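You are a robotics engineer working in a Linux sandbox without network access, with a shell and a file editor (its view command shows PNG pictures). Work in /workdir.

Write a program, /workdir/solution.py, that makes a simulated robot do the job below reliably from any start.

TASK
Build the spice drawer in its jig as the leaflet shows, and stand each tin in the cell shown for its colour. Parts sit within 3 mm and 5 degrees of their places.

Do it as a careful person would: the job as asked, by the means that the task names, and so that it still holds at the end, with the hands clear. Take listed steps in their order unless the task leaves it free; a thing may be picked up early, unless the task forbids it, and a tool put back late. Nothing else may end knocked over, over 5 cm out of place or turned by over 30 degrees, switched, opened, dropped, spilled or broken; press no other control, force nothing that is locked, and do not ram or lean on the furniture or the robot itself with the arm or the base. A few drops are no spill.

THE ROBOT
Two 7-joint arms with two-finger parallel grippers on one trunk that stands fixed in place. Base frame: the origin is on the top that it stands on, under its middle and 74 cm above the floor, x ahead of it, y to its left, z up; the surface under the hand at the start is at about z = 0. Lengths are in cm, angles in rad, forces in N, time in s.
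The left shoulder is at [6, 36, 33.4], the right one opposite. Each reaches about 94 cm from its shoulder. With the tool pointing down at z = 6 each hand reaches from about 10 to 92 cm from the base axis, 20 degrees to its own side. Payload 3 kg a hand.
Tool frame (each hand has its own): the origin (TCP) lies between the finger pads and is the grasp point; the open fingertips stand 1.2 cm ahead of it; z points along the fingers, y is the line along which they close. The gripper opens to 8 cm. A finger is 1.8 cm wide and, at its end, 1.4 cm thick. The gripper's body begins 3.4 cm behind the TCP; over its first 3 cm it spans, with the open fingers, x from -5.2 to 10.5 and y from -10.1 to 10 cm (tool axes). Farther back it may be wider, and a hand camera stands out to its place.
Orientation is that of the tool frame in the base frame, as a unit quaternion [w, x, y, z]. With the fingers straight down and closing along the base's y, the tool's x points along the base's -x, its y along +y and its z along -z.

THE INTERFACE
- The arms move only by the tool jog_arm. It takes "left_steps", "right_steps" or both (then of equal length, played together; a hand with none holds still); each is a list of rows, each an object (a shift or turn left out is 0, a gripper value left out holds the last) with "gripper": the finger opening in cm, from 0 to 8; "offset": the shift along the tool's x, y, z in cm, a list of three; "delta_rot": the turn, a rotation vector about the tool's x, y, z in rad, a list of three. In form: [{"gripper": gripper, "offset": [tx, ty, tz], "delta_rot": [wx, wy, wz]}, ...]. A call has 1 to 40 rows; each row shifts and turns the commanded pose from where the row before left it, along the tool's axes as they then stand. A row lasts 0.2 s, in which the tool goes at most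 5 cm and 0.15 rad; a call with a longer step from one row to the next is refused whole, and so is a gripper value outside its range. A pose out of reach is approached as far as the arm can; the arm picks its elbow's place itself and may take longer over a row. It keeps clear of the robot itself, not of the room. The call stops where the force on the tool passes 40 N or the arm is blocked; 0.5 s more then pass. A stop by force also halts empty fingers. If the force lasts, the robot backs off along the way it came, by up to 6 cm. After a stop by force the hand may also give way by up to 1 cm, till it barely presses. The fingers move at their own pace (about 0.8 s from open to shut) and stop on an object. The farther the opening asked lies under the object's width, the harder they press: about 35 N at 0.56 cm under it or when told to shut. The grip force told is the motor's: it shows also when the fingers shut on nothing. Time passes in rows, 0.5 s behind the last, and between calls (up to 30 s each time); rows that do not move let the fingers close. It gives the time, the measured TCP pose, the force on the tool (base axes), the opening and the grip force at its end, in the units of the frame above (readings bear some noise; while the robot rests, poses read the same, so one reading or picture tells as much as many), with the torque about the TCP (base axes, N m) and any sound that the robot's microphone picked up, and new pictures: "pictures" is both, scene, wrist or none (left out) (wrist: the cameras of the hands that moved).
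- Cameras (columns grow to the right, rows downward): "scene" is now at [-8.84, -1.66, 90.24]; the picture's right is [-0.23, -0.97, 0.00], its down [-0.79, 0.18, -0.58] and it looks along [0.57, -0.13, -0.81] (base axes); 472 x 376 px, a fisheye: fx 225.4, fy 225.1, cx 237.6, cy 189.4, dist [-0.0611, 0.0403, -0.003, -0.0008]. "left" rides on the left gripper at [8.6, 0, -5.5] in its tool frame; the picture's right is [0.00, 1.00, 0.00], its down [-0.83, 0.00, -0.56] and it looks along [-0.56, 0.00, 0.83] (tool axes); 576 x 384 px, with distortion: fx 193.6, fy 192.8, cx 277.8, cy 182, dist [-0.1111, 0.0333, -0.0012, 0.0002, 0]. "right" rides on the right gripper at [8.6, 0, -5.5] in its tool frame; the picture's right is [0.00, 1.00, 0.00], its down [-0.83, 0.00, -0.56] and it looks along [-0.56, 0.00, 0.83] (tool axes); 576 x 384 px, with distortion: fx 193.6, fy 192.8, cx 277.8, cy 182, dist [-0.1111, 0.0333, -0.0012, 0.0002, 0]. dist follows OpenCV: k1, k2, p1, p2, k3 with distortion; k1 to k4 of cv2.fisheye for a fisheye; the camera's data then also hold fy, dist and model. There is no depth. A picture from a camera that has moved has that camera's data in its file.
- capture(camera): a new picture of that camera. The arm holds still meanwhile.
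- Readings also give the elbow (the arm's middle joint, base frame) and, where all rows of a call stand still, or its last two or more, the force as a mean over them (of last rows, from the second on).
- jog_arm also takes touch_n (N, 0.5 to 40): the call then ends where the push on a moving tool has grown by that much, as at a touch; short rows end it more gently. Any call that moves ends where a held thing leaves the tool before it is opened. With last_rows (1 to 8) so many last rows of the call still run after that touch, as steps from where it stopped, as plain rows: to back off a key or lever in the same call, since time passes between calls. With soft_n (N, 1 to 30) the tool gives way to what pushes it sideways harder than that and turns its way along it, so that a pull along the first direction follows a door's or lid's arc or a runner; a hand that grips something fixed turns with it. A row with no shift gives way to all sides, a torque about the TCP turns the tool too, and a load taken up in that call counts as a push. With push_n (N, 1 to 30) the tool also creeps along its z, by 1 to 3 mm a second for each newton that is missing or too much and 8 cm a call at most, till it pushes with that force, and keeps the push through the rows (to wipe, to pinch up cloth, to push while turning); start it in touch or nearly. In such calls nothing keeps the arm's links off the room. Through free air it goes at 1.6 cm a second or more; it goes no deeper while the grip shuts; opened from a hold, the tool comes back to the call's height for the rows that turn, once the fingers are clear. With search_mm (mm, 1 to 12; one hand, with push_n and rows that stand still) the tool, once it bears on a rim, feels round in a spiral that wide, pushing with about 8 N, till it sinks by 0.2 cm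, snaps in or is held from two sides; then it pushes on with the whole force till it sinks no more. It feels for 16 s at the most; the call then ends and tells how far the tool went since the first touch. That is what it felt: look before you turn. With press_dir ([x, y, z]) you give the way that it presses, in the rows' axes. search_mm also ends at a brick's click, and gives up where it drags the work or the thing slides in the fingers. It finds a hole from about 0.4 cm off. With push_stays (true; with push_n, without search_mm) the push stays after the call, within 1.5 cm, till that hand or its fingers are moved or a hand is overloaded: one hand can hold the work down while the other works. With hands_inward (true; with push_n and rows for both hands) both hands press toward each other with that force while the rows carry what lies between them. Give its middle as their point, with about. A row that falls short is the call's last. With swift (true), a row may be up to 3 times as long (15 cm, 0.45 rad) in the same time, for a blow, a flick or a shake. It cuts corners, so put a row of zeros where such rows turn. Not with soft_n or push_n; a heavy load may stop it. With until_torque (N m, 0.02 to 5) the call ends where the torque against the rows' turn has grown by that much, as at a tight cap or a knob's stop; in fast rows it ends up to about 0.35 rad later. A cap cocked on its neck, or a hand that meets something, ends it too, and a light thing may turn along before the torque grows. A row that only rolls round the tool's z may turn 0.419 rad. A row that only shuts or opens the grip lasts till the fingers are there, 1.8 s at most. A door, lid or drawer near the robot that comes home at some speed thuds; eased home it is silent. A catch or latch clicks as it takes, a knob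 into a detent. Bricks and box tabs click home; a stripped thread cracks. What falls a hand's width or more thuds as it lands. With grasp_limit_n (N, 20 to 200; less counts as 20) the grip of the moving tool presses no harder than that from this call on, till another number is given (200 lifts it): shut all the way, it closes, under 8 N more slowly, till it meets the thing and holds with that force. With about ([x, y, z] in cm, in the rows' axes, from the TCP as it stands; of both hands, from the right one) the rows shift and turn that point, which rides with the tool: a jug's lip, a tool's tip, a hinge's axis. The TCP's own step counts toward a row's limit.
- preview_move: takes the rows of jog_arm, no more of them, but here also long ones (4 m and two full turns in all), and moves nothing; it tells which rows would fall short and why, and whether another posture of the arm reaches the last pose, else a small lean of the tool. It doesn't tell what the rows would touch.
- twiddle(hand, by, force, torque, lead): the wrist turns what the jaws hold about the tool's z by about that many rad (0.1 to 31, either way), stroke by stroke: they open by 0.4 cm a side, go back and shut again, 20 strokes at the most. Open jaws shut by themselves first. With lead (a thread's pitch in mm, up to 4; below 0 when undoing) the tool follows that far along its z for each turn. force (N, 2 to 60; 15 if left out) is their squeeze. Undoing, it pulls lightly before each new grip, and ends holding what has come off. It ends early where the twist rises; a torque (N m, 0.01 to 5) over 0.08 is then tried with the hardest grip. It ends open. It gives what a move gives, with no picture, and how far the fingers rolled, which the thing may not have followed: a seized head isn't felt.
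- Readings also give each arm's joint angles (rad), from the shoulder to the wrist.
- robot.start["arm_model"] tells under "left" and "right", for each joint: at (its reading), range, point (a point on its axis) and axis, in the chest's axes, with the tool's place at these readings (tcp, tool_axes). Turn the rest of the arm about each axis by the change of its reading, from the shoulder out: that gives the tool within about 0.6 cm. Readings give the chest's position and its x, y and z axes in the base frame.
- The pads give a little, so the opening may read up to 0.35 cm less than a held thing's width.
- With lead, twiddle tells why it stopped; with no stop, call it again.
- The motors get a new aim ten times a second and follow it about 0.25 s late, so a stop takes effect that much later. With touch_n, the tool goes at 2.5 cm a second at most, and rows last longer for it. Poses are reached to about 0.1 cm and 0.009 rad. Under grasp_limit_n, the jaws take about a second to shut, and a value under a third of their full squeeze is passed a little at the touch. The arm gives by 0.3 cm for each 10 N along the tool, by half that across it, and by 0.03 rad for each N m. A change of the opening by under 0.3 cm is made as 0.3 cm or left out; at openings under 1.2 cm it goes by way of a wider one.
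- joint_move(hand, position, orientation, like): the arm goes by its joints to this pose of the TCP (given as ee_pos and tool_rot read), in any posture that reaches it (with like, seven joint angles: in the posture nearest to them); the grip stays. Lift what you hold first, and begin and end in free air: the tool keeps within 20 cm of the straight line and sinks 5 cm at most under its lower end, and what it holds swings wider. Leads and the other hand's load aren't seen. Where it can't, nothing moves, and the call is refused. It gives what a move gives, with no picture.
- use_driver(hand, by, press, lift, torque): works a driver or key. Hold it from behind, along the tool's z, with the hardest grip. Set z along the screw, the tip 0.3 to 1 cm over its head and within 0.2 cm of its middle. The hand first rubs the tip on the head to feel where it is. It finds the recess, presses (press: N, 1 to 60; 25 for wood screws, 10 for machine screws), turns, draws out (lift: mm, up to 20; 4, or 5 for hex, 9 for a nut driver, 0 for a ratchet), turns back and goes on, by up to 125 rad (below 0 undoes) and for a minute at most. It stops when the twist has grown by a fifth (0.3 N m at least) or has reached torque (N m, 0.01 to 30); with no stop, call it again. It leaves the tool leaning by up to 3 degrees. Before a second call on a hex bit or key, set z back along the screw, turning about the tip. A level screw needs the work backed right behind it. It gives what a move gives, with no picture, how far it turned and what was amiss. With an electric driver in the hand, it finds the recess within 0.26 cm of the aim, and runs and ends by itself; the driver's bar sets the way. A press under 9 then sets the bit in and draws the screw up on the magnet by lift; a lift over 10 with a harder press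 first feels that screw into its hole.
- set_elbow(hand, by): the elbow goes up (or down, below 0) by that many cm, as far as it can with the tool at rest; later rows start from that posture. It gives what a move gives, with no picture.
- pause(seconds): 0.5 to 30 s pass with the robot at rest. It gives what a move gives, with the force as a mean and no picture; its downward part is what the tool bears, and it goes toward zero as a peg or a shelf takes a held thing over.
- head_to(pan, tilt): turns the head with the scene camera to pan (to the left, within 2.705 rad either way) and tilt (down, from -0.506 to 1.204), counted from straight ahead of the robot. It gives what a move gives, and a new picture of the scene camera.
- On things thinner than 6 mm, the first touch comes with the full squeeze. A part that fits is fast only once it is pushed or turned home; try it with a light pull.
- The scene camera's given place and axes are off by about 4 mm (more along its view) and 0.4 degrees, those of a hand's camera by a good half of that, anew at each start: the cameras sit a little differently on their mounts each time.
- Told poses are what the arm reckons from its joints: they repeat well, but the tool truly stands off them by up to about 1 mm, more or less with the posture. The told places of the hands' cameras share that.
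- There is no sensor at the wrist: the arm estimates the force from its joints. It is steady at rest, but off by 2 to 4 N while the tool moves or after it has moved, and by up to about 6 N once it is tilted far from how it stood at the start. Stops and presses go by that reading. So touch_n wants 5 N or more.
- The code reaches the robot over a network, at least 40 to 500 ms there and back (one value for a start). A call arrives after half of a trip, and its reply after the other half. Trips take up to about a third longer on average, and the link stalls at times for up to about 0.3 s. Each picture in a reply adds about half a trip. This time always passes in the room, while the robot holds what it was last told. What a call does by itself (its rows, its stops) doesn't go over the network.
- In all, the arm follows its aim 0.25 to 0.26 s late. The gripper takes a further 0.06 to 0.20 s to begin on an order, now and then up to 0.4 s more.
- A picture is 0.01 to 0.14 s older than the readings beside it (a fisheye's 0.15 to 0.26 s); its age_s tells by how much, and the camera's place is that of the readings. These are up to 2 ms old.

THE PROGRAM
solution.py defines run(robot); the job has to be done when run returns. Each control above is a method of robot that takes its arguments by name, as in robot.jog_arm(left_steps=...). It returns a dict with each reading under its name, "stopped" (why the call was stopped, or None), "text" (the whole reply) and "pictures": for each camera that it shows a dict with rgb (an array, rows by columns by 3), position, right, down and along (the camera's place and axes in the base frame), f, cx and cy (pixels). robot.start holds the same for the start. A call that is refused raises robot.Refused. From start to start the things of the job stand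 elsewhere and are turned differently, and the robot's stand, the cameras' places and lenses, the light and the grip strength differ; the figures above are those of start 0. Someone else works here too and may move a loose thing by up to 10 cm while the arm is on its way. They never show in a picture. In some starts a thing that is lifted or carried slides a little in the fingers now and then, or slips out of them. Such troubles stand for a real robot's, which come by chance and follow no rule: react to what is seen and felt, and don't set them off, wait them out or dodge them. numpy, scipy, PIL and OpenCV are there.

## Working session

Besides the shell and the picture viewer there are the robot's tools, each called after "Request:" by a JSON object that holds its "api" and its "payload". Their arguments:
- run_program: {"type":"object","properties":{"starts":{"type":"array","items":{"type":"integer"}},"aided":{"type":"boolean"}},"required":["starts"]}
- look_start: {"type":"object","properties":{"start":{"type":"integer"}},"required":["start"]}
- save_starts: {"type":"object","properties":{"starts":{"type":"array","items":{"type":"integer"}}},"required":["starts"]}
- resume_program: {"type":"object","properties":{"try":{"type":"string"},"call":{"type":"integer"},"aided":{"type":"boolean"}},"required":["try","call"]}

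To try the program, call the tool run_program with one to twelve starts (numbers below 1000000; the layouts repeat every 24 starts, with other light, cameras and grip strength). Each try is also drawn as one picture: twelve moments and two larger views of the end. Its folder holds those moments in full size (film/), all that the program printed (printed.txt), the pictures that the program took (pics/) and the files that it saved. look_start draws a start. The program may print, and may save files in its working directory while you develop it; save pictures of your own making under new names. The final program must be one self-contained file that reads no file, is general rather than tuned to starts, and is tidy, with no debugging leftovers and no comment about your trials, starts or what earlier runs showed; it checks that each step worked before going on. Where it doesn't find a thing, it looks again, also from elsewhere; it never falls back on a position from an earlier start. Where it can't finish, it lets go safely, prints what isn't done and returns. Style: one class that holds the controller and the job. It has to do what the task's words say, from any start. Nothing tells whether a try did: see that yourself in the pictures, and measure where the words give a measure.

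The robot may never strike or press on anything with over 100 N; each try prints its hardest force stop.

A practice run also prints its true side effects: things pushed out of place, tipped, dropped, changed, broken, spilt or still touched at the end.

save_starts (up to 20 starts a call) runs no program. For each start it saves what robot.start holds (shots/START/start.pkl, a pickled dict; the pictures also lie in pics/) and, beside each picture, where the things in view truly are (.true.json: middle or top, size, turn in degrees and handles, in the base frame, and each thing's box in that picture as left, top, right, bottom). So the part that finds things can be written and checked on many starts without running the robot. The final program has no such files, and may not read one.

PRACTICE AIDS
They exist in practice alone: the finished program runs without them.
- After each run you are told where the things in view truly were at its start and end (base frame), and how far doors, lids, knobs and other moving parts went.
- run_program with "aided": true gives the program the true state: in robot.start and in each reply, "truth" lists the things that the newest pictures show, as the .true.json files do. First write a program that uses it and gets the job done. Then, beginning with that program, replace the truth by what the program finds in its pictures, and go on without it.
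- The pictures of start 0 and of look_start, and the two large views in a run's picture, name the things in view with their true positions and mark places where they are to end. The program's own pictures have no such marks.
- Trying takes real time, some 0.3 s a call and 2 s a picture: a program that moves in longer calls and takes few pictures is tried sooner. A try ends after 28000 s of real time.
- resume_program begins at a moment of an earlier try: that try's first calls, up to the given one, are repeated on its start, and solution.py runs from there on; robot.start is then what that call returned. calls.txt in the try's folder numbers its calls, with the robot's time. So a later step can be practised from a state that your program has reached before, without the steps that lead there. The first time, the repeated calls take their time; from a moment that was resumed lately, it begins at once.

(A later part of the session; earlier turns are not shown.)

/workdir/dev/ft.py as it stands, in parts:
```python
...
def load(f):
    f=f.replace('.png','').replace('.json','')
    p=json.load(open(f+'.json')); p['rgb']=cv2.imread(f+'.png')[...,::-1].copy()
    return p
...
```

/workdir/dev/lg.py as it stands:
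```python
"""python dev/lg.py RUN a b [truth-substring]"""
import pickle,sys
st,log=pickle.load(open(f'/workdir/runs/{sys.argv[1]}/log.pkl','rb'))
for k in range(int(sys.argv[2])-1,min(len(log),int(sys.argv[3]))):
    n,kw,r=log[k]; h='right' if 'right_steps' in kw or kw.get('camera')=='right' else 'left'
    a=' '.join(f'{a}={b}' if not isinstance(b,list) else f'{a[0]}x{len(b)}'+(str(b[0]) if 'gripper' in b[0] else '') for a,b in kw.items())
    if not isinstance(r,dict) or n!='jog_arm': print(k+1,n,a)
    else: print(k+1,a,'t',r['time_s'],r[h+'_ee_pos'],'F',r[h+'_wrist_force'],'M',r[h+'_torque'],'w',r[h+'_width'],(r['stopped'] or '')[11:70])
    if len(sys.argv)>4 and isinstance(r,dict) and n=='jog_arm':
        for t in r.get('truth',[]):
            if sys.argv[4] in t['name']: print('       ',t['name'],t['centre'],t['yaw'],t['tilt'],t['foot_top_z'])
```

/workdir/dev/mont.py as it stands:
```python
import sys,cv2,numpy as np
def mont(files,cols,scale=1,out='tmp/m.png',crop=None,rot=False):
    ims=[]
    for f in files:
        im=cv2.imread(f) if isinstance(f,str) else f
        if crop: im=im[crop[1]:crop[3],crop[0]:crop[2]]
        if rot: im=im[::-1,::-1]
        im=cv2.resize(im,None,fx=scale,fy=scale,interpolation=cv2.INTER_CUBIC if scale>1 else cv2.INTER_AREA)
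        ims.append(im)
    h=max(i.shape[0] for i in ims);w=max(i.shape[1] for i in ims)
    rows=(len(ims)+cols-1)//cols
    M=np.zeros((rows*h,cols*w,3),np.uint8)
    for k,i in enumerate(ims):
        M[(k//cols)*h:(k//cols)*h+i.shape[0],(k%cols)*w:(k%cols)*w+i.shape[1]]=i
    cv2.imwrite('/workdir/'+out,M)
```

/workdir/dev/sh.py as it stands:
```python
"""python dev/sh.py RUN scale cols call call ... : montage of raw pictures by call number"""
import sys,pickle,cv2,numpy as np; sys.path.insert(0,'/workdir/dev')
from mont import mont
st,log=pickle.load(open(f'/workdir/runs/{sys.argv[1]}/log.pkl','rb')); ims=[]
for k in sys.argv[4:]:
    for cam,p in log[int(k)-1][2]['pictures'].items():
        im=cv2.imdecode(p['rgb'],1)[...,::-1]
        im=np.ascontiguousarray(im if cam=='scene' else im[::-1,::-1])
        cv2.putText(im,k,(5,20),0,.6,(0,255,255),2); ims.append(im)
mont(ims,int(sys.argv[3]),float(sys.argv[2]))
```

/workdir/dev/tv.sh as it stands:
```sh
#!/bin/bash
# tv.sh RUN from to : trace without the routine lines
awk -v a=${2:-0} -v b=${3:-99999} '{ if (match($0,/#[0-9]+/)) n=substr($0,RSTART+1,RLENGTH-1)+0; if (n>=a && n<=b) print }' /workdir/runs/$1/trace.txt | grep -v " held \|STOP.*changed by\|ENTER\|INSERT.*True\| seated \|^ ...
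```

```bash
cd /workdir && dev/tv.sh 032_start78 340 530 230
```

```text
#341 == short 3 racked [35.52 36.84 0.63] [-0.01 0.01 0. -0.17 -0. -0.13] share 0.71 
 #351 slip True [-0.15 0. 0.02] tcp [42.71 0.04 9.3] 
 #359 slip True [-0.1 0. 0.04] tcp [42.77 0.04 4.63] 
#370 == short 4 racked [27.17 40.55 0.56] [-0.06 -0. 0. 0.04 -0. -0.09] share 0.77 
#380 == short 4 racked [34.69 40.61 0.56] [0.06 -0.03 0. 0.53 -0. 0.06] share 0.58 
 #388 slip True [-0.15 0. 0.01] tcp [42.72 6.09 10.15] 
 #393 INSERT short 4 (0, 0) False
#393 TROUBLE the short 4 does not go into its slots merit 0.71
#413 TROUBLE the short 4 does not go into its lane merit 0.71
 #420 PUT BACK [34.77 40.7 0.58] 
#442 == short 4 racked [35.08 40.62 0.58] [0.06 -0.03 0. 0.28 -0. -0.04] share 0.83 
 #445 STOP stopped in row 1 (left hand): the force on the tool passed its limit at 384 N (the readings are from after the [39.38, 40.95, 5.51] [0.0, 1.2, 1.5]
 #452 slip True [0. -0.1 0.06] tcp [45.3 6.16 10.86] 
 #457 INSERT short 4 (0, 0) False
#457 TROUBLE the short 4 does not go into its slots merit 0.71
 #464 PUT BACK [35.08 40.7 0.56] 
#486 == short 4 racked [35.12 40.7 0.56] [-0.01 0.01 -0. -0.06 0. 0.01] share 0.67 
 #488 STOP stopped in row 5 (left hand): the force on the tool passed its limit at 40 N (the readings are from after the [37.2, 40.75, 3.6] [-0.6, 0.6, 1.3]
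#491 TROUBLE the short 4 is not between the fingers merit 0.71
#504 MATCH short 4 [35.12 40.7] merit 0.72 [38.05 39.32 2.33] yaw -8 tilt 81 
#507 PLAN short 4 [38.04 41.1 2.06] left [32.26 0.11 3.3 -0.1 -0.02 -0.15] open 5.0 strain 0.07 1
#512 TROUBLE the short 4 is not between the fingers merit 0.55
#525 MATCH short 4 [38.04 41.1] merit 0.72 [38.2 37.78 2.2] yaw 6 tilt 86 
#525 GIVEUP short 4
```

```bash
cd /workdir && sed -n '/#380 == short/,/#465/p' runs/032_start78/trace.txt | cut -c1-210; python dev/lg.py 032_start78 386 448 | grep -v 'preview_move\|capture' | cut -c1-170; python dev/sh.py 032_start78 0.8 3 384 388 390 392 442 446
```

```text
#380 == short divider 4 racked [34.69 40.61  0.56] [ 0.06 -0.03  0.    0.53 -0.    0.06] share 0.58 
  #384 held 1 [ 0.03 -0.    0.  ] mnt [-0.08 -0.   -0.  ] jig [-0.01 -0.04 -0.03 -0.02 -0.08  0.42] sh 0.00 tcp [36.88 40.64  3.59]
     #388 slip True [-0.15  0.    0.01] tcp [42.72  6.09 10.15] 
  #388 held 1 [0.01 0.01 0.  ] mnt [-0.08 -0.   -0.  ] jig [ 0.   -0.07 -0.01  0.    0.06  0.27] sh 0.92 tcp [42.72  6.09 10.15] miss [-0.04  0.04  6.34 -0.1   0.06 -0.25]
  #390 held 2 [-0.01  0.01 -0.01] mnt [-0.08  0.   -0.  ] jig [ 0.   -0.08 -0.01 -0.02  0.07  0.24] sh 0.92 tcp [42.71  6.    9.35] miss [-0.07 -0.03  5.54 -0.09  0.05 -0.19]
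  #392 ENTER short divider 4 6.0 [-0.1  0. ] True [-3.8, 1.5, 11.6]
  #393 STOP stopped in row 5 (left hand): the force on the tool changed by as much as was asked; the commanded pose now li [42.71, 6.01, 8.38] [0.0, 1.5, 0.8]
  #393 INSERT short divider 4 (0, 0) False
#393 TROUBLE the short divider 4 does not go into its slots merit 0.71
  #398 STOP stopped in row 31 (left hand): the force on the tool changed by as much as was asked; the commanded pose now l [36.91, 40.69, 5.02] [0.4, -0.7, -0.1]
  #401 STOP stopped in row 13 (left hand): the force on the tool changed by as much as was asked; the commanded pose now l [36.9, 40.79, 4.75] [1.5, -0.1, -1.3]
  #404 STOP stopped in row 11 (left hand): the force on the tool changed by as much as was asked; the commanded pose now l [36.79, 40.59, 4.69] [0.8, 0.6, -1.0]
  #407 STOP stopped in row 12 (left hand): the force on the tool changed by as much as was asked; the commanded pose now l [36.93, 40.87, 4.76] [-0.2, -0.7, 1.6]
  #410 STOP stopped in row 11 (left hand): the force on the tool changed by as much as was asked; the commanded pose now l [36.94, 40.34, 4.81] [0.8, 1.5, 0.8]
  #413 STOP stopped in row 12 (left hand): the force on the tool changed by as much as was asked; the commanded pose now l [36.86, 40.59, 4.64] [-0.7, 1.3, -1.8]
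#413 TROUBLE the short divider 4 does not go into its lane merit 0.71
  #418 STOP stopped in row 37 (left hand): the force on the tool changed by as much as was asked; the commanded pose now l [36.97, 40.67, 3.63] [-1.2, 0.2, 0.4]
  #420 PUT BACK [34.77 40.7   0.58] 
  #425 STOP stopped in row 10 (left hand): the force on the tool changed by as much as was asked; the commanded pose now l [47.66, -2.93, 7.21] [-0.8, 1.3, 1.5]
  #426 seated back  t 677.0
  #431 STOP stopped in row 10 (left hand): the force on the tool changed by as much as was asked; the commanded pose now l [41.33, -2.99, 5.61] [1.3, 1.3, 1.8]
  #432 seated rear long divider  t 686.1
  #437 STOP stopped in row 9 (left hand): the force on the tool changed by as much as was asked; the commanded pose now li [35.31, -3.09, 5.62] [0.7, 1.4, 1.6]
  #438 seated front long divider  t 695.1
#442 == short divider 4 racked [35.08 40.62  0.58] [ 0.06 -0.03  0.    0.28 -0.   -0.04] share 0.83 
  #445 STOP stopped in row 1 (left hand): the force on the tool passed its limit at 384 N (the readings are from after the [39.38, 40.95, 5.51] [0.0, 1.2, 1.5]
  #446 held 1 [ 0. -0. -0.] mnt [-0.05  0.   -0.  ] jig [ 0.   -0.08 -0.01 -0.02  0.07  0.24] sh 0.00 tcp [39.38 40.95  5.51]
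  #450 held 1 [ 0.02  0.01 -0.  ] mnt [-0.05 -0.01 -0.01] jig [ 0.09 -0.06 -0.01  0.01  0.19  0.03] sh 0.91 tcp [45.15  5.89 11.83] miss [-0.22 -0.13  6.46 -0.32 -0.59 -0.11]
     #452 slip True [ 0.   -0.1   0.06] tcp [45.3   6.16 10.86] 
  #452 held 2 [ 0.02  0.02 -0.  ] mnt [-0.05 -0.01 -0.  ] jig [ 0.11 -0.06 -0.01 -0.01  0.22  0.03] sh 0.93 tcp [45.3   6.16 10.86] miss [-0.09  0.11  5.54 -0.18  0.3   0.01]
  #454 held 3 [ 0.02  0.02 -0.  ] mnt [-0.05 -0.01 -0.01] jig [ 0.12 -0.07 -0.02 -0.03  0.22  0.03] sh 0.93 tcp [45.3   6.03 10.86] miss [-0.13 -0.01  5.52 -0.17  0.32  0.01]
  #456 ENTER short divider 4 6.0 [-0.1  0. ] True [-0.9, -0.6, 1.9]
  #457 STOP stopped in row 7 (left hand): the force on the tool changed by as much as was asked; the commanded pose now li [45.31, 5.93, 8.91] [0.4, -0.3, 1.0]
  #457 INSERT short divider 4 (0, 0) False
#457 TROUBLE the short divider 4 does not go into its slots merit 0.71
  #462 STOP stopped in row 40 (left hand): the force on the tool changed by as much as was asked; the commanded pose now l [39.36, 40.95, 4.77] [0.6, 1.4, -0.1]
  #464 PUT BACK [35.08 40.7   0.56] 
  #469 STOP stopped in row 10 (left hand): the force on the tool changed by as much as was asked; the commanded pose now l [47.76, -2.92, 7.21] [0.7, 1.6, 1.4]
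  #470 seated back  t 752.9
  #475 STOP stopped in row 10 (left hand): the force on the tool changed by as much as was asked; the commanded pose now l [41.41, -3.03, 5.59] [1.0, 2.0, 1.4]
  #476 seated rear long divider  t 762.0
  #481 STOP stopped in row 9 (left hand): the force on the tool changed by as much as was asked; the commanded pose now li [35.43, -3.06, 5.62] [0.2, 2.5, 1.6]
  #482 seated front long divider  t 770.8
#486 == short divider 4 racked [35.12 40.7   0.56] [-0.01  0.01 -0.   -0.06  0.    0.01] share 0.67 
  #488 STOP stopped in row 5 (left hand): the force on the tool passed its limit at 40 N (the readings are from after the  [37.2, 40.75, 3.6] [-0.6, 0.6, 1.3]
#491 TROUBLE the short divider 4 is not between the fingers merit 0.71
#504 MATCH short divider 4 [35.12 40.7 ] merit 0.72 [38.05 39.32  2.33] yaw -8 tilt 81 
#507 PLAN short divider 4 [38.04 41.1   2.06] left [32.26  0.11  3.3  -0.1  -0.02 -0.15] open 5.0 strain 0.07 1
#512 TROUBLE the short divider 4 is not between the fingers merit 0.55
#525 MATCH short divider 4 [38.04 41.1 ] merit 0.72 [38.2  37.78  2.2 ] yaw 6 tilt 86 
#525 GIVEUP short divider 4
387 lx16 t 595.4 [42.72, 6.09, 10.15] F [1.2, -0.6, 0.0] M [-0.03, 0.27, -0.01] w 0.56 
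389 lx5 t 598.1 [42.71, 6.0, 9.35] F [0.4, 0.2, 1.9] M [-0.04, 0.16, 0.04] w 0.56 
391 lx10 touch_n=15 t 602.0 [42.73, 5.97, 8.62] F [-3.8, 1.5, 11.6] M [0.01, -0.06, 0.12] w 0.56 
393 lx14 touch_n=12 t 604.5 [42.71, 6.01, 8.38] F [0.0, 1.5, 0.8] M [-0.13, 0.04, 0.08] w 0.59 row 5 (left hand): the force on the tool changed by as much
394 lx15 t 608.0 [42.83, 6.07, 14.02] F [0.5, 1.8, -1.6] M [-0.31, 0.01, -0.07] w 0.59 
396 lx16 t 611.9 [36.9, 40.63, 10.08] F [-0.5, 1.5, -0.1] M [-0.23, -0.01, 0.08] w 0.59 
397 lx3 t 613.0 [36.89, 40.66, 10.69] F [-0.6, 1.0, -2.5] M [-0.05, 0.06, 0.11] w 0.59 
398 lx40 touch_n=10 t 619.8 [36.91, 40.69, 5.02] F [0.4, -0.7, -0.1] M [0.2, 0.08, 0.03] w 0.59 row 31 (left hand): the force on the tool changed by as muc
399 lx3 t 620.9 [36.92, 40.63, 6.19] F [-0.4, 0.6, -1.8] M [0.1, 0.21, 0.09] w 0.59 
400 lx3 t 622.1 [36.89, 40.74, 6.78] F [1.0, 0.2, -2.2] M [0.06, 0.3, 0.12] w 0.59 
401 lx22 touch_n=10 t 625.3 [36.9, 40.79, 4.75] F [1.5, -0.1, -1.3] M [-0.06, 0.17, -0.02] w 0.59 row 13 (left hand): the force on the tool changed by as muc
402 lx4 t 626.7 [36.93, 40.81, 5.86] F [0.7, 2.2, -1.7] M [-0.32, 0.23, -0.14] w 0.59 
403 lx3 t 627.9 [36.83, 40.49, 6.46] F [0.6, 2.1, -1.8] M [-0.14, 0.04, -0.25] w 0.59 
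404 lx20 touch_n=10 t 630.6 [36.79, 40.59, 4.69] F [0.8, 0.6, -1.0] M [0.06, 0.24, 0.02] w 0.56 row 11 (left hand): the force on the tool changed by as muc
405 lx3 t 631.8 [36.93, 40.51, 5.95] F [0.4, 0.4, -1.4] M [0.05, 0.14, -0.05] w 0.56 
406 lx3 t 633.1 [36.81, 40.96, 6.46] F [-0.5, 0.5, -1.1] M [-0.17, 0.11, -0.03] w 0.56 
407 lx20 touch_n=10 t 635.9 [36.93, 40.87, 4.76] F [-0.2, -0.7, 1.6] M [0.05, 0.04, 0.02] w 0.56 row 12 (left hand): the force on the tool changed by as muc
408 lx4 t 637.3 [36.83, 40.98, 5.93] F [-0.5, 1.0, -2.4] M [-0.22, -0.17, -0.11] w 0.56 
409 lx3 t 638.5 [36.9, 40.34, 6.56] F [-1.3, 2.1, -2.2] M [-0.33, 0.09, 0.17] w 0.56 
410 lx20 touch_n=10 t 641.2 [36.94, 40.34, 4.81] F [0.8, 1.5, 0.8] M [-0.23, 0.15, -0.06] w 0.56 row 11 (left hand): the force on the tool changed by as muc
411 lx3 t 642.4 [36.95, 40.23, 6.03] F [-0.3, 2.4, -1.3] M [-0.09, 0.02, -0.05] w 0.56 
412 lx3 t 643.6 [36.83, 40.55, 6.63] F [-0.6, 1.6, -2.2] M [-0.16, 0.1, -0.03] w 0.56 
413 lx21 touch_n=10 t 646.6 [36.86, 40.59, 4.64] F [-0.7, 1.3, -1.8] M [0.0, 0.11, -0.01] w 0.56 row 12 (left hand): the force on the tool changed by as muc
414 lx24 t 652.0 [36.88, 40.55, 14.0] F [0.1, 1.9, -3.2] M [-0.12, 0.12, 0.06] w 0.56 
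416 lx4 t 653.4 [36.9, 40.66, 10.15] F [-1.2, 2.2, 1.0] M [-0.19, 0.04, 0.04] w 0.56 
417 lx3 t 654.5 [36.88, 40.64, 10.73] F [-0.4, 0.6, -1.8] M [-0.11, -0.02, 0.06] w 0.56 
418 lx40 touch_n=10 t 662.6 [36.97, 40.67, 3.63] F [-1.2, 0.2, 0.4] M [0.03, 0.0, -0.11] w 0.56 row 37 (left hand): the force on the tool changed by as muc
419 lx1{'gripper': 1.7999999999999998} t 664.0 [36.97, 40.67, 3.63] F [-1.2, 0.1, 0.6] M [0.03, 0.02, -0.12] w 1.75 
420 lx4 t 665.4 [36.88, 40.64, 8.59] F [-0.1, -0.4, -0.7] M [0.08, 0.1, -0.1] w 1.75 
421 lx1{'gripper': 0.0} t 666.3 [36.92, 40.67, 8.63] F [-0.7, -0.5, -0.7] M [0.1, -0.04, -0.04] w 0.0 
423 lx18 t 670.5 [47.48, -3.05, 12.04] F [-0.6, 1.5, 0.2] M [-0.2, 0.02, 0.09] w 0.0 
424 lx12 touch_n=12 t 673.5 [47.61, -2.96, 7.64] F [0.4, 0.9, 2.2] M [-0.1, -0.13, -0.02] w 0.0 
425 lx12 touch_n=12 t 676.0 [47.66, -2.93, 7.21] F [-0.8, 1.3, 1.5] M [-0.14, -0.23, -0.11] w 0.0 row 10 (left hand): the force on the tool changed by as muc
426 lx2 t 677.0 [47.52, -2.89, 10.94] F [-0.7, 0.4, -1.6] M [0.01, -0.14, -0.07] w 0.0 
427 lx1{'gripper': 0.0} t 677.8 [47.56, -2.92, 10.97] F [-0.6, 0.8, -1.8] M [-0.06, -0.14, 0.01] w 0.0 
429 lx4 t 679.2 [41.27, -3.02, 10.6] F [1.2, 2.1, 0.3] M [-0.23, 0.1, -0.07] w 0.0 
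430 lx13 touch_n=12 t 682.4 [41.27, -2.98, 6.06] F [1.3, 1.6, 1.5] M [-0.23, 0.24, 0.03] w 0.0 
431 lx12 touch_n=12 t 685.0 [41.33, -2.99, 5.61] F [1.3, 1.3, 1.8] M [-0.11, 0.13, 0.05] w 0.0 row 10 (left hand): the force on the tool changed by as muc
432 lx3 t 686.1 [41.19, -2.94, 10.93] F [-0.1, 1.0, -1.7] M [-0.14, -0.07, -0.05] w 0.0 
433 lx1{'gripper': 0.0} t 686.9 [41.21, -2.97, 10.92] F [-0.1, 0.9, -1.5] M [-0.11, -0.06, -0.07] w 0.0 
435 lx4 t 688.3 [35.28, -3.01, 10.66] F [0.3, 2.0, 2.3] M [-0.22, 0.03, 0.15] w 0.0 
436 lx13 touch_n=12 t 691.5 [35.3, -3.08, 6.04] F [0.2, 0.0, 2.0] M [-0.1, 0.39, -0.03] w 0.0 
437 lx12 touch_n=12 t 693.9 [35.31, -3.09, 5.62] F [0.7, 1.4, 1.6] M [0.01, 0.29, 0.05] w 0.0 row 9 (left hand): the force on the tool changed by as much
438 lx3 t 695.1 [35.24, -3.03, 11.01] F [-0.2, 2.6, -1.4] M [-0.24, 0.0, 0.08] w 0.0 
439 lx1{'gripper': 2.0} t 696.2 [35.25, -3.05, 11.01] F [-0.2, 2.7, -1.3] M [-0.25, 0.0, 0.09] w 1.99 
441 lx18 t 700.5 [36.87, 40.69, 8.08] F [-2.2, -0.5, 1.0] M [0.06, -0.17, 0.16] w 1.99 
443 lx1 t 701.6 [37.26, 40.63, 5.9] F [-2.0, 2.4, 1.2] M [-0.33, -0.25, -0.04] w 1.99 
444 lx5 touch_n=10 t 703.2 [37.22, 40.62, 3.5] F [-0.4, -0.3, 1.4] M [-0.07, 0.07, 0.22] w 1.99 
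445 lx1{'gripper': 0.0} t 704.1 [39.38, 40.95, 5.51] F [0.0, 1.2, 1.5] M [-0.23, 0.11, -0.02] w 0.56 row 1 (left hand): the force on the tool passed its limit a
447 lx5 t 705.8 [39.38, 41.01, 12.07] F [-0.3, 1.6, -1.3] M [-0.22, 0.09, -0.1] w 0.59 
```

View /workdir/tmp/m.png

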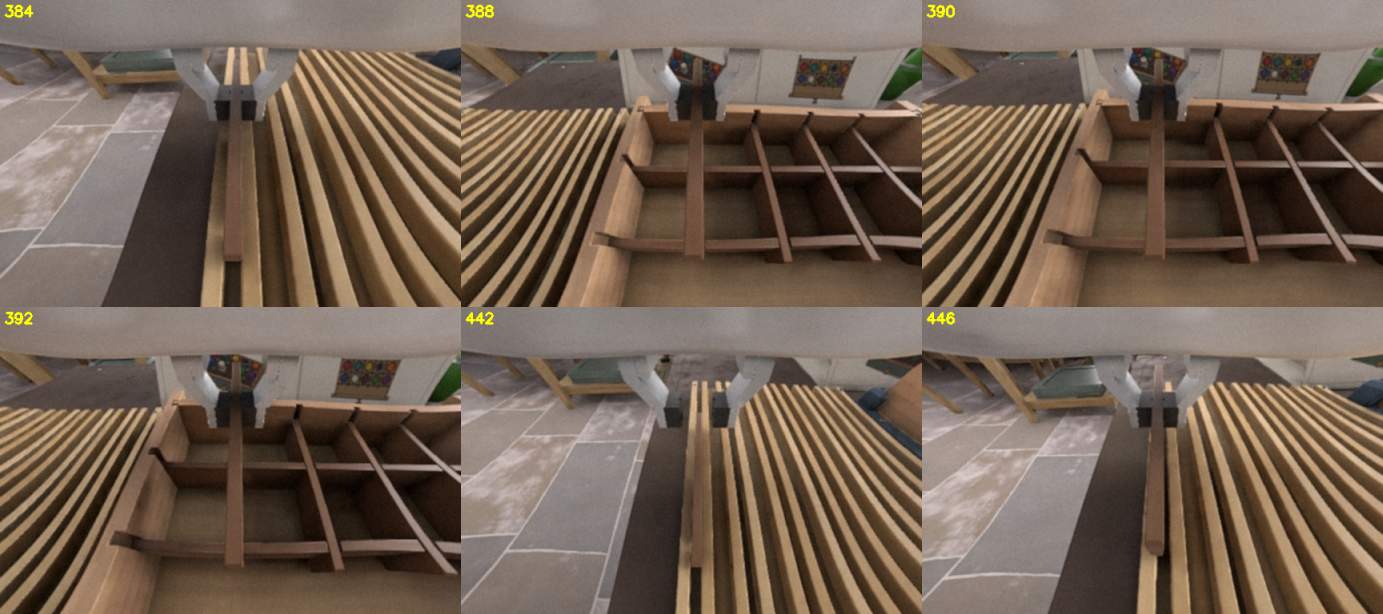

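```bash
cd /workdir && python - <<'E'
import pickle
s,log=pickle.load(open('runs/032_start78/log.pkl','rb'))
for n in (444,445):
    print(log[n-1][1]); print(log[n-1][2]['text']); print()
E
```

```text
{'left_steps': [{'offset': [0.01, -0.0, 0.46], 'delta_rot': [-0.0, 0.001, -0.001]}, {'offset': [0.01, -0.0, 0.47], 'delta_rot': [-0.001, 0.001, -0.0]}, {'offset': [0.0, -0.0, 0.46], 'delta_rot': [-0.0, 0.002, -0.001]}, {'offset': [0.01, -0.0, 0.47], 'delta_rot': [-0.001, 0.001, -0.001]}, {'offset': [0.01, -0.01, 0.46], 'delta_rot': [-0.0, 0.001, -0.0]}], 'touch_n': 10}
time_s: 703.2
left_ee_pos: [37.22, 40.62, 3.5]
left_tool_rot: [-0.002, -0.004, 1.0, -0.001]
left_wrist_force: [-0.4, -0.3, 1.4]
left_torque: [-0.07, 0.07, 0.22]
left_width: 1.99
left_grasp_force: 0.0
left_joint angles: [0.105, 0.22, -0.086, 2.899, 0.627, 0.033, -0.597]
left_elbow: [20.89, 35.11, 62.5]
right_ee_pos: [30.16, -61.94, 34.87]
right_tool_rot: [-0.003, 0.246, 0.969, 0.002]
right_wrist_force: [-0.1, -1.4, -2.1]
right_torque: [0.21, 0.1, 0.11]
right_width: 7.94
right_grasp_force: 0.3
right_joint angles: [-0.332, -0.684, -0.433, 2.604, -0.286, 1.196, -0.07]
right_elbow: [-8.5, -34.7, 62.61]
left joints allow a turn about the tool's z of: [4.363, -3.142]
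chest position: [-0.01, 0.01, 33.41]
chest axes: [[1.0, 0.0, 0.0], [0.0, 1.0, 0.0], [0.0, 0.0, 1.0]]
head pan, tilt: [-0.103, 1.201]

{'left_steps': [{'gripper': 0.0}]}
time_s: 704.1
left_ee_pos: [39.38, 40.95, 5.51]
left_tool_rot: [0.039, -0.001, 0.999, 0.008]
left_wrist_force: [0.0, 1.2, 1.5]
left_mean force: [-1.95, 1.18, 4.07]
left_torque: [-0.23, 0.11, -0.02]
left_width: 0.56
left_grasp_force: 31.8
left_joint angles: [0.119, 0.169, -0.101, 2.899, 0.62, -0.002, -0.597]
left_elbow: [19.41, 35.19, 63.19]
right_ee_pos: [30.22, -61.84, 34.95]
right_tool_rot: [-0.003, 0.246, 0.969, 0.002]
right_wrist_force: [-3.4, -0.6, -0.3]
right_mean force: [0.02, -1.43, -1.84]
right_torque: [0.12, -0.23, -0.06]
right_width: 7.94
right_grasp_force: 0.1
right_joint angles: [-0.33, -0.684, -0.431, 2.604, -0.284, 1.197, -0.068]
right_elbow: [-8.5, -34.7, 62.61]
left joints allow a turn about the tool's z of: [4.363, -3.142]
chest position: [0.0, 0.01, 33.41]
chest axes: [[1.0, 0.0, -0.0001], [0.0, 1.0, 0.0], [0.0001, 0.0, 1.0]]
head pan, tilt: [-0.103, 1.201]
stops so far: 1, the hardest at 384 N
stopped in row 1 (left hand): the force on the tool passed its limit at 384 N (the readings are from after the stop); the commanded pose is now the measured one
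```

```bash
cd /workdir && cat dev/tv.sh; for r in 73 74; do echo == $r; grep -n 'GIVEUP' runs/032_start$r/trace.txt; done; sed -n '/DROP tin for cell 10/,$p' runs/032_start73/trace.txt | grep -v preview | cut -c1-200; echo; sed -n '/DROP tin for cell 1 /,$p' runs/032_start74/trace.txt | cut -c1-200 | awk '!/preview/ || (c++<8)'
```

```text
#!/bin/bash
# tv.sh RUN from to : trace without the routine lines
awk -v a=${2:-0} -v b=${3:-99999} '{ if (match($0,/#[0-9]+/)) n=substr($0,RSTART+1,RLENGTH-1)+0; if (n>=a && n<=b) print }' /workdir/runs/$1/trace.txt | grep -v " held \|STOP.*changed by\|ENTER\|INSERT.*True\| seated \|^ *tins" | sed 's/  */ /g; s/\[ /[/g; s/ \]/]/g; s/ divider//; s/tin for cell /tin/' | cut -c1-${4:-190}
== 73
278:#986 GIVEUP tin for cell 10
== 74
127:#426 GIVEUP tin for cell 1
#856 DROP tin for cell 10 [ 27.57 -31.84  16.45]
#858 TROUBLE the tin for cell 10 has slipped out of the fingers merit 0.64
#875 MATCH tin for cell 10 [ 27.64 -31.88] merit 0.81 [ 20.59 -38.98   2.22] yaw -111 tilt 91 
#888 MATCH tin for cell 10 [ 20.59 -38.98] merit 0.75 [ 20.6  -39.01   2.23] yaw 69 tilt 91 
#891 PLAN tin for cell 10 [ 21.9  -35.82   2.26] right [15.36 -0.21  2.61 -0.18 -0.87  0.01] open 8.0 strain 0.03 2
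  #894 took right w 6.88 tool in thing [  -0.02   -0.61    3.45 -157.08   -0.     -0.  ]
  #897 STOP stopped in row 17 (right hand): the held thing left the tool; the commanded pose is now the measured one [41.96, -24.92, 12.47] [1.4, 0.9, 1.1]
  #897 SOUND ['heard: thud']
#897 TROUBLE the tin for cell 10 has slipped out of the fingers merit 0.46
#910 MATCH tin for cell 10 [ 39.32 -22.7 ] merit 0.84 [ 44.6  -20.84   2.23] yaw -41 tilt 90 
#913 PLAN tin for cell 10 [ 42.02 -18.54   2.26] right [41.26  0.38  2.83 -1.11 -0.01  0.  ] open 6.4 strain 0.08 3
  #916 took right w 4.48 tool in thing [ -0.54   0.     3.01   0.   157.08   0.  ]
  #919 over [ 41.94 -36.96  -0.15] [35.92 -0.03  9.37  0.55  0.   -0.01]
  #922 STOP stopped in row 8 (right hand): the force on the tool changed by as much as was asked; the commanded pose now l [41.95, -36.98, 2.78] [1.0, 1.7, 0.9]
#924 TROUBLE the tin for cell 10 lies on the table and may have rolled merit 0.46
#937 MATCH tin for cell 10 [ 39.35 -38.48] merit 0.78 [ 42.55 -36.75   2.18] yaw 28 tilt 89 
#940 PLAN tin for cell 10 [ 39.56 -38.47   2.14] right [39.53  0.02  2.22  0.5  -0.76  0.  ] open 5.6 strain 0.00 1
  #943 took right w 3.7 tool in thing [  0.02   0.     6.89   0.   234.16   0.  ]
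  #946 STOP stopped in row 6 (right hand): the held thing left the tool; the commanded pose is now the measured one [44.79, -32.7, 16.48] [-0.6, -1.2, 0.5]
  #946 SOUND ['heard: thud']
#946 TROUBLE the tin for cell 10 has slipped out of the fingers merit 0.49
#959 MATCH tin for cell 10 [ 39.65 -36.99] merit 0.75 [ 55.31 -31.83   2.16] yaw -162 tilt 91 
#972 MATCH tin for cell 10 [ 55.31 -31.83] merit 0.78 [ 55.28 -31.83   2.25] yaw -164 tilt 90 
#975 PLAN tin for cell 10 [ 58.6  -30.87   2.27] right [46.34  0.07  2.24  0.21  0.32  0.  ] open 5.6 strain 0.01 2
  #978 took right w 3.7 tool in thing [  -0.02    0.      6.64   -0.   -189.16   -0.  ]
  #981 over [ 41.95 -40.96  -0.15] [36.37 -0.14 12.98  0.49 -1.25 -0.  ]
  #984 STOP stopped in row 8 (right hand): the force on the tool changed by as much as was asked; the commanded pose now l [41.94, -40.89, 6.56] [1.0, 0.4, 2.8]
#986 GIVEUP tin for cell 10

#350 DROP tin for cell 1 [ 34.57 -32.87  24.45]
#352 TROUBLE the tin for cell 1 has slipped out of the fingers merit 0.61
#365 MATCH tin for cell 1 [ 34.59 -32.91] merit 0.79 [ 27.85 -36.94   2.24] yaw -151 tilt 89 
#368 PLAN tin for cell 1 [ 30.85 -35.23   2.2 ] right [22.43 -0.03  2.8   0.54 -0.36  0.  ] open 6.4 strain 0.44 2
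  #371 took right w 4.48 tool in thing [   0.55    0.      2.8     0.   -122.08    0.  ]
  #374 over [ 33.87 -30.91  -0.04] [28.27  0.17  9.36 -1.74 -0.36  0.  ]
  #377 STOP stopped in row 8 (right hand): the force on the tool changed by as much as was asked; the commanded pose now l [33.82, -31.14, 2.76] [-0.6, 1.0, -0.4]
#379 TROUBLE the tin for cell 1 lies on the table and may have rolled merit 0.44
#392 MATCH tin for cell 1 [ 33.84 -33.94] merit 0.80 [ 33.17 -30.58   2.33] yaw 91 tilt 92 
#395 PLAN tin for cell 1 [ 33.2  -34.03   2.44] right [27.73  0.18  2.93  1.39 -0.03  0.17] open 6.4 strain 0.27 1
  #398 took right w 4.48 tool in thing [ -0.57   0.     2.99   0.   157.08   0.  ]
#399 TROUBLE the tin for cell 1 cannot be carried anywhere merit 0.53
  #401 over [ 33.87 -30.91  -0.04] [28.35  0.18  9.4   1.39 -0.   -0.  ]
  #404 STOP stopped in row 8 (right hand): the force on the tool changed by as much as was asked; the commanded pose now l [33.84, -30.98, 2.95] [0.4, 0.6, -0.1]
#406 TROUBLE the tin for cell 1 lies on the table and may have rolled merit 0.53
#419 MATCH tin for cell 1 [ 33.85 -33.97] merit 0.80 [ 34.09 -30.53   2.35] yaw 91 tilt 92 
#422 PLAN tin for cell 1 [ 34.1  -33.98   2.48] right [28.54  0.18  2.97  1.4  -0.04  0.  ] open 6.4 strain 0.57 1
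  #425 took right w 4.51 tool in thing [ -0.56   0.     2.98   0.   157.08   0.  ]
#426 TROUBLE the tin for cell 1 cannot be carried anywhere merit 0.49
#426 TROUBLE the tin for cell 1 cannot be carried anywhere merit 0.49
#426 GIVEUP tin for cell 1
  #427 STOP stopped in row 19 (right hand): the force on the tool changed by as much as was asked; the commanded pose now  [34.1, -30.98, 2.94] [-0.6, 1.4, 0.3]
```

```bash
cd /workdir && cat dev/rp.py; for r in 75 76; do echo == $r; done; dev/tv.sh 032_start75 325 600 210 | awk '!/preview/ || (c++<6)' | head -70
```

```text
"""offline replay: python -i rp.py RUN [stop_call]; replies are matched by order and kind"""
exec(open('/workdir/dev/ft.py').read())
exec(compile(open('/workdir/dev/spy.py').read(),'spy.py','exec'))
class Done(BaseException): pass
class Tape:
    class Refused(Exception): pass
    def __init__(s,run,stop=10**9):
        s.start,s.log=pickle.load(open(f'/workdir/runs/{run}/log.pkl','rb')); s.k=0; s.stop=stop
    def __getattr__(s,name):
        def call(**kw):
            if s.k>=min(len(s.log),s.stop): raise Done()
            n,_,r=s.log[s.k]
            if n!=name:
                print('DIVERGED at',s.k+1,n,name); raise Done()
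            s.k+=1
            if isinstance(r,str): raise s.Refused(r)
            for p in r.get('pictures',{}).values():
                if p['rgb'].ndim<3: p['rgb']=cv2.imdecode(p['rgb'],1)
            return r
        return call
FITS=[]
_fit=fit
def fit(views,plays,*a,**k):
    _fit(views,plays,*a,**k)
    if SNAP: FITS.append((SPY.n,[overlay(v,SNAP[0]) for v in views[-2:]]) if SPY.n>=SNAP[1] else (SPY.n,[]))
SNAP=None
def replay(name,stop=10**9,snap=None):
    global SPY,SNAP
    SNAP=snap; FITS.clear(); SPY=Spy(Tape(name,stop))
    try: run(SPY)
    except Done: pass
    return JOB
if sys.argv[0].endswith('rp.py'):
    replay(sys.argv[1],int(sys.argv[2]) if len(sys.argv)>2 else 10**9)
== 75
== 76
 #327 took left w 3.66 tool in thing [0. 0. 6.65 0. 314.16 0.]
 #329 SOUND ['heard: thud']
#329 DROP tin1 [32.13 -4.22 16.57]
#331 TROUBLE the tin1 has slipped out of the fingers merit 0.58
#346 MATCH tin1 [32.13 -4.25] merit 0.83 [39.48 -6.64 2.3] yaw 26 tilt 91 
#349 PLAN tin1 [36.36 -8.1 2.38] right [42.67 0.73 2.94 -0.3 -0.02 0.] open 5.4 strain 0.04 2
 #352 took right w 4.48 tool in thing [-0.63 0. 1.47 0. 157.08 0.]
 #355 over [48. -33.1 -0.07] [42.19 0.07 9.37 -0.59 0. 0.]
#360 TROUBLE the tin1 lies on the table and may have rolled merit 0.47
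#373 MATCH tin1 [46.74 -32.4] merit 0.86 [49.43 -34.75 2.26] yaw -30 tilt 90 
#376 PLAN tin1 [46.45 -33.01 2.29] right [46.39 -0.01 2.24 -0.52 -0.78 0.] open 5.6 strain 0.05 1
#380 TROUBLE the tin1 is not between the fingers merit 0.44
#393 MATCH tin1 [46.45 -33.01] merit 0.13 [22.39 -47.93 4.11] yaw 89 tilt 134 
#406 MATCH tin1 [40.45 -28.01] merit 0.20 [22.33 -40.35 7.49] yaw 18 tilt 123 
#419 MATCH tin1 [46.45 -53.01] merit 0.10 [22.98 -47.16 3.05] yaw 89 tilt 24 
#432 MATCH tin1 [46.45 -13.01] merit 0.24 [60.35 7.29 4.33] yaw 117 tilt 101 
#445 MATCH tin1 [28.45 -33.01] merit 0.07 [15.79 -38.19 8.59] yaw 124 tilt 55 
#458 MATCH tin1 [60.45 -33.01] merit 0.27 [39.22 -41.7 5.17] yaw -70 tilt 143 
#471 MATCH tin1 [32.45 -63.01] merit 0.03 [24.83 -42.56 8.23] yaw 32 tilt 99 
 #479 preview row 6: the arm is stretched; short by 1.3 cm and 0.052 rad; no clear p
 #480 preview row 14: the arm is stretched; short by 0.4 cm and 0.0 rad; no clear po
 #481 preview row 20: the arm is stretched; short by 0.5 cm and 0.0 rad; no clear po
 #482 preview row 6: the arm is stretched; short by 2.4 cm and 0.105 rad; no clear p
 #483 preview row 16: the arm is stretched; short by 2.4 cm and 0.07 rad; no clear p
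 #484 preview row 21: the arm is stretched; short by 2.8 cm and 0.052 rad; no clear 
#507 TROUBLE the right arm was stopped on its way merit 0.04
#520 MATCH tin1 [46.45 -33.01] merit 0.07 [26.61 -41.03 8.09] yaw 95 tilt 57 
#533 MATCH tin1 [40.45 -28.01] merit 0.19 [22.41 -41.71 5.91] yaw 175 tilt 48 
#546 MATCH tin1 [46.45 -53.01] merit 0.72 [55.95 -75.96 3.73] yaw 91 tilt 89 
#583 MATCH tin1 [55.95 -75.96] merit 0.73 [55.99 -75.95 3.67] yaw -93 tilt 89 
Traceback (most recent call last):
 File "solution.py", line 1972, in run
 try: globals().get('script', Job.run)(job)
 ~~~~~~~~~~~~~~~~~~~~~~~~~~~~~~~~^^^^^
 File "solution.py", line 2013, in script
 if any(job.attempt(job.survey, a) for a in (0, 5, -4)): bulk_work(job, job.boards + job.tins)
 ~~~~~~~~~^^^^^^^^^^^^^^^^^^^^^^^^^^^^
 File "solution.py", line 2007, in bulk_work
 self.attempt(self.locate if not thing.frame else self.move_tin if thing.shape is TIN else self.mount_board, thing)
 ~~~~~~~~~~~~^^^^^^^^^^^^^^^^^^^^^^^^^^^^^^^^^^^^^^^^^^^^^^^^^^^^^^^^^^^^^^^^^^^^^^^^^^^^^^^^^^^^^^^^^^^^^^^^^^^^^^
 File "solution.py", line 1905, in attempt
 try: step(*a)
 ~~~~^^^^
 File "solution.py", line 1817, in move_tin
 found, T = self.go_to_tin(tin), world(tin.frame)
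 ~~~~~~~~~~~~~~^^^^^
 File "solution.py", line 1717, in go_to_tin
 for hand, tin.hold, grip, opening in self.tin_grips(tin):
 ~~~~~~~~~~~~~~^^^^^
 File "solution.py", line 1712, in tin_grips
 for grip in islice(grips_about(hand, T, hold.local, cloud, opening, room.gap, most), 6):
 ~~~~~~^^^^^^^^^^^^^^^^^^^^^^^^^^^^^^^^^^^^^^^^^^^^^^^^^^^^^^^^^^^^^^^^^^^^^
 File "solution.py", line 1001, in <genexpr>
 return (T for T in grips if all(clearance(cloud, room, raised(T, up)) > gap for up in (0, 2, 5, 10)))
 ~~~^^^^^^^^^^^^^^^^^^^^^^^^^^^^^^^^^^^^^^^^^^^^^^^^^^^^^^^^^^^^^^^^^^^^^
 File "solution.py", line 1001, in <genexpr>
 return (T for T in grips if all(clearance(cloud, room, raised(T, up)) > gap for up in (0, 2, 5, 10)))
 ~~~~~~~~~^^^^^^^^^^^^^^^^^^^^^^^^^^^^
 File "solution.py", line 676, in clearance
 return min(above, gap_to(cloud, room, T)) if above > 0 else above
 ~~~~~~^^^^^^^^^^^^^^^^
 File "solution.py", line 669, in gap_to
 return min(np.sqrt((np.maximum(np.maximum(box[:, :1] - points, points - box[:, 1:]), 0) ** 2).sum(0).min())
 File "solution.py", line 669, in <genexpr>
 return min(np.sqrt((np.maximum(np.maximum(box[:, :1] - points, points - box[:, 1:]), 0) ** 2).sum(0).min())
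 ~~~~~~~~~~~~~~~~~~~~~~~~~~~~~~~~~~~~~~~~~~~~~~~~~~~~~~~~~~~~~~~~~~~~~~~~~~~~~~~~~~~~~^^
ValueError: zero-size array to reduction operation minimum which has no identity
```

```bash
cd /workdir && python dev/lg.py 032_start75 356 381 | grep -v 'preview_move\|capture' | cut -c1-170; echo; python dev/lg.py 031_start62 668 675 | grep -v 'preview_move\|capture' | cut -c1-170; python dev/sh.py 032_start75 0.8 2 364 367 370 373; cat src/d_tins.py | head -40; dev/tv.sh 032_start76 1100 1500 210 | awk '!/preview/ || (c++<6)' | head -60
```

```text
356 rx3 t 546.1 [47.98, -32.93, 8.91] F [0.5, -1.5, 0.7] M [0.23, 0.11, 0.13] w 4.48 
357 rx10 touch_n=10 t 548.7 [47.99, -33.02, 4.07] F [1.0, -0.8, 0.9] M [0.22, 0.25, 0.06] w 4.48 
358 rx11 touch_n=7 t 550.9 [48.01, -33.14, 2.99] F [0.6, -0.7, 1.4] M [0.2, 0.24, 0.2] w 4.48 row 8 (right hand): the force on the tool changed by as muc
359 rx1{'gripper': 6.3999999999999995} t 552.0 [48.0, -33.14, 2.99] F [0.8, -0.7, 1.2] M [0.19, 0.21, 0.19] w 6.36 
360 rx4 t 553.4 [47.92, -33.14, 7.96] F [1.1, -1.9, 0.5] M [0.23, 0.21, -0.08] w 6.36 
361 rx1{'gripper': 0.0} t 554.7 [48.0, -33.13, 7.96] F [1.0, -1.8, 0.7] M [0.18, 0.22, -0.1] w 0.0 
363 rx13 t 557.9 [48.0, -43.63, 21.02] F [0.7, -0.7, -0.2] M [0.16, 0.13, 0.12] w 0.0 
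366 rx6 t 559.8 [48.04, -28.1, 21.0] F [2.0, -0.7, 0.8] M [0.12, 0.12, 0.23] w 0.0 
369 rx7 t 561.9 [54.65, -17.8, 20.97] F [2.5, -0.4, 3.5] M [0.1, -0.15, 0.04] w 0.0 
372 rx8 t 564.2 [57.85, -36.6, 21.06] F [2.9, 0.2, 3.1] M [0.12, -0.03, -0.1] w 0.0 
375 rx1{'gripper': 5.6} t 575.4 [57.85, -36.61, 21.06] F [3.0, 0.3, 3.0] M [0.12, -0.02, -0.08] w 5.62 
376 rx9 t 577.8 [52.42, -36.49, 7.19] F [1.5, -0.6, 5.2] M [0.03, -0.27, -0.02] w 5.62 
377 rx1 t 578.5 [52.4, -36.42, 4.73] F [-0.1, 1.7, 12.0] M [-0.5, -0.16, 0.09] w 5.62 
378 rx5 touch_n=10 t 579.4 [52.45, -36.44, 4.74] F [2.2, 0.4, 5.9] M [-0.05, -0.11, 0.08] w 5.62 row 2 (right hand): the force on the tool changed by as muc
379 rx1{'gripper': 5.62} t 580.2 [52.44, -36.44, 4.75] F [3.4, 1.3, 6.7] M [-0.11, -0.09, 0.14] w 5.62 
380 rx1 t 581.0 [52.43, -36.44, 4.76] F [1.2, 4.0, 16.3] M [-0.68, 0.0, 0.03] w 5.62 
381 rx1{'gripper': 0.0} t 582.7 [52.3, -36.55, 4.5] F [2.5, 0.5, 4.5] M [-0.01, -0.23, 0.17] w 3.37 

669 rx1{'gripper': 5.6} t 1161.4 [45.83, -62.65, 20.94] F [1.4, 3.2, 1.3] M [-0.41, -0.12, 0.05] w 5.63 
670 rx7 t 1163.5 [45.73, -52.62, 7.23] F [3.7, 2.0, 0.6] M [-0.2, 0.0, -0.09] w 5.63 
671 rx1 t 1164.5 [45.65, -52.59, 4.46] F [1.4, 2.3, 0.4] M [-0.12, -0.2, -0.07] w 5.63 
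672 rx5 touch_n=10 t 1165.8 [45.67, -52.58, 3.97] F [2.7, 2.6, 1.2] M [-0.2, -0.15, 0.03] w 5.63 row 3 (right hand): the force on the tool changed by as muc
673 rx1{'gripper': 5.63} t 1166.7 [45.68, -52.58, 3.98] F [3.1, 2.6, 0.8] M [-0.15, -0.13, 0.05] w 5.63 
674 rx1 t 1167.6 [45.67, -52.59, 4.51] F [2.2, 2.0, 0.2] M [-0.17, -0.08, -0.04] w 5.63 
675 rx1{'gripper': 0.0} t 1169.1 [45.67, -52.6, 4.49] F [2.9, 1.9, 1.1] M [-0.18, -0.03, -0.13] w 0.0 

# ---------------------------------------------------------------- tins

TIN_TOP, TIN_RADIUS, CAP_RADIUS = 6.9, 2.3, 1.9


def ring(radius, z, angles):
    return np.c_[radius * np.cos(angles), radius * np.sin(angles), np.full(len(angles), z)]


def tin_shape(step, *arcs):
    """The edges that a tin shows to an eye in the direction of its x: its outline, and arcs (radius, height, middle,
    half angle) of its rims."""
    points, axes = [], []
    for radius, z, middle, half in arcs:
        for angles in np.array_split(middle + span(half, step / radius), round(half * 1.3)):
            points.append(ring(radius, z, angles))
            axes.append(ring(1, 0, angles + np.pi / 2))
    for radius, z, half in ((TIN_RADIUS, 2.5, 1.9), (CAP_RADIUS, 6.05, 0.5)):
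        for y in (-radius, radius):
            points.append(grid([0], [y], z + span(half, step)))
            axes.append(np.tile([0, 0, 1.0], (len(points[-1]), 1)))
    blocks = [[(-r * a, r * a), (-r * b, r * b), (0.05, top)] for r, top in ((TIN_RADIUS, 4.7), (CAP_RADIUS, 6.85))
              for a, b in ((0.88, 0.35), (0.35, 0.88), (0.67, 0.67))]
    lines = np.repeat(np.arange(len(points)), [len(p) for p in points])
    return Record(points=np.concatenate(points), axes=np.concatenate(axes), lines=lines, blocks=np.array(blocks))


TIN, ROUGH_TIN = (tin_shape(step, (1.87, TIN_TOP, 0, 3.1), (TIN_RADIUS, 0, 0, 1)) for step in (0.2, 0.9))
NEAR_TIN = tin_shape(0.2, (1.87, 6.8, np.pi, 2))
FALLEN_TIN = tin_shape(0.2, (1.85, 6.85, 0, 3.1), (2.25, 0.05, 0, 3.1))
TIN_SURFACE = np.concatenate([ring(radius, z, span(3, 0.3)) for radius, z in (
    (1, 0), (TIN_RADIUS, 0), (TIN_RADIUS, 1.2), (TIN_RADIUS, 2.4), (TIN_RADIUS, 3.6), (TIN_RADIUS, 4.8),
    (CAP_RADIUS, 6), (CAP_RADIUS, TIN_TOP), (0.8, TIN_TOP))])


def make_tin(name, cell):
    """A tin with its cell, its colours as seen so far, and the grips that were tried on it where it stands."""
    return Record(name=name, shape=TIN, height=TIN_TOP, cell=cell, colours=np.zeros((0, 3)), hold=None, tried=[],
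                  frame=None, lost=None, steps=0, done=False)
 #1100 preview row 1: the arm would meet the robot's body; short by 3.1 cm and 0.0 ra
 #1101 preview row 1: the arm would meet the robot's body; short by 3.1 cm and 0.0 ra
 #1102 preview row 1: the arm would meet the robot's body; short by 3.1 cm and 0.0 ra
 #1103 preview row 1: the arm would meet the robot's body; short by 3.1 cm and 0.0 ra
 #1104 preview row 1: the arm would meet the robot's body; short by 3.1 cm and 0.0 ra
 #1105 preview row 1: the arm would meet the robot's body; short by 3.1 cm and 0.0 ra
#1117 MATCH tin9 [27.09 -15.32] merit 0.00 [36.51 -20.77 7.08] yaw -8 tilt 91 
#1154 MATCH tin9 [33.09 -40.32] merit 0.00 [36.51 -20.77 7.08] yaw -8 tilt 91 
#1191 MATCH tin9 [33.09 -0.32] merit 0.00 [36.51 -20.77 7.08] yaw -8 tilt 91 
#1222 MATCH tin9 [15.09 -20.32] merit 0.00 [36.51 -20.77 7.08] yaw -8 tilt 91 
#1256 MATCH tin9 [47.09 -20.32] merit 0.00 [36.51 -20.77 7.08] yaw -8 tilt 91 
#1293 MATCH tin9 [19.09 -50.32] merit 0.00 [36.51 -20.77 7.08] yaw -8 tilt 91 
#1330 MATCH tin9 [43.09 -58.32] merit 0.00 [36.51 -20.77 7.08] yaw -8 tilt 91 
#1330 TROUBLE the tin9 is not found merit 0.44
#1330 GIVEUP tin9
#1370 PLAN tin10 [13.01 4.8 0.] left [32. -1.35 6.81 0.48 -0.3 -0.] open 5.6 strain 0.06 6
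 #1371 tin left [12.93 4.51 0.01] moved [-0.08 -0.29] merit 0.53 inJ 
 #1374 took left w 3.7 tool in thing [-0.04 0. 6.81 -0. -284.16 -0.]
#1376 DROP tin10 [12.95 4.49 21.53]
#1378 TROUBLE the tin10 has slipped out of the fingers merit 0.53
#1388 MATCH tin10 [12.98 4.41] merit 0.80 [11.65 -2.71 2.41] yaw -142 tilt 91 
#1391 PLAN tin10 [14.35 -0.56 2.44] left [39. -1.41 3. -1.06 -0.01 -0.17] open 6.4 strain 0.29 7
 #1394 took left w 4.47 tool in thing [-0.67 0. 3.02 0. 157.08 0.]
 #1397 over [38.02 -25.12 -0.01] [69. -1.09 9.21 -0.48 -0. -0.]
#1402 TROUBLE the tin10 lies on the table and may have rolled merit 0.52
#1418 MATCH tin10 [38.09 -22.16] merit 0.78 [38.58 -25.7 2.27] yaw -90 tilt 91 
#1421 PLAN tin10 [38.61 -22.25 2.31] right [33.31 0.21 2.24 1.35 0.33 0.] open 5.6 strain 0.10 1
 #1424 took right w 3.72 tool in thing [-0.02 0. 6.57 -0. -189.16 -0.]
 #1427 over [41.92 -43.14 -0.07] [36.65 -0.2 13.04 0.54 -1.24 0.]
#1435 PLAN tin10 [41.92 -43.14 -0.07] right [36.63 -0.2 6.53 0.55 0. 0.] open 5.6 strain 0.00 1
 #1436 tin right [41.85 -43.36 -0.06] moved [-0.07 -0.22] merit 0.63 inJ 
 #1439 took right w 3.74 tool in thing [-0.01 0. 6.62 0. 314.16 0.]
 #1441 over [38.42 -5.12 0.86] [44.79 0.76 13.95 0.46 0. -0.01]
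 #1448 tin right [38.14 -4.97 0.72] moved [0. 0.08] merit 0.63 inJ [-0.02 0.05] 
```

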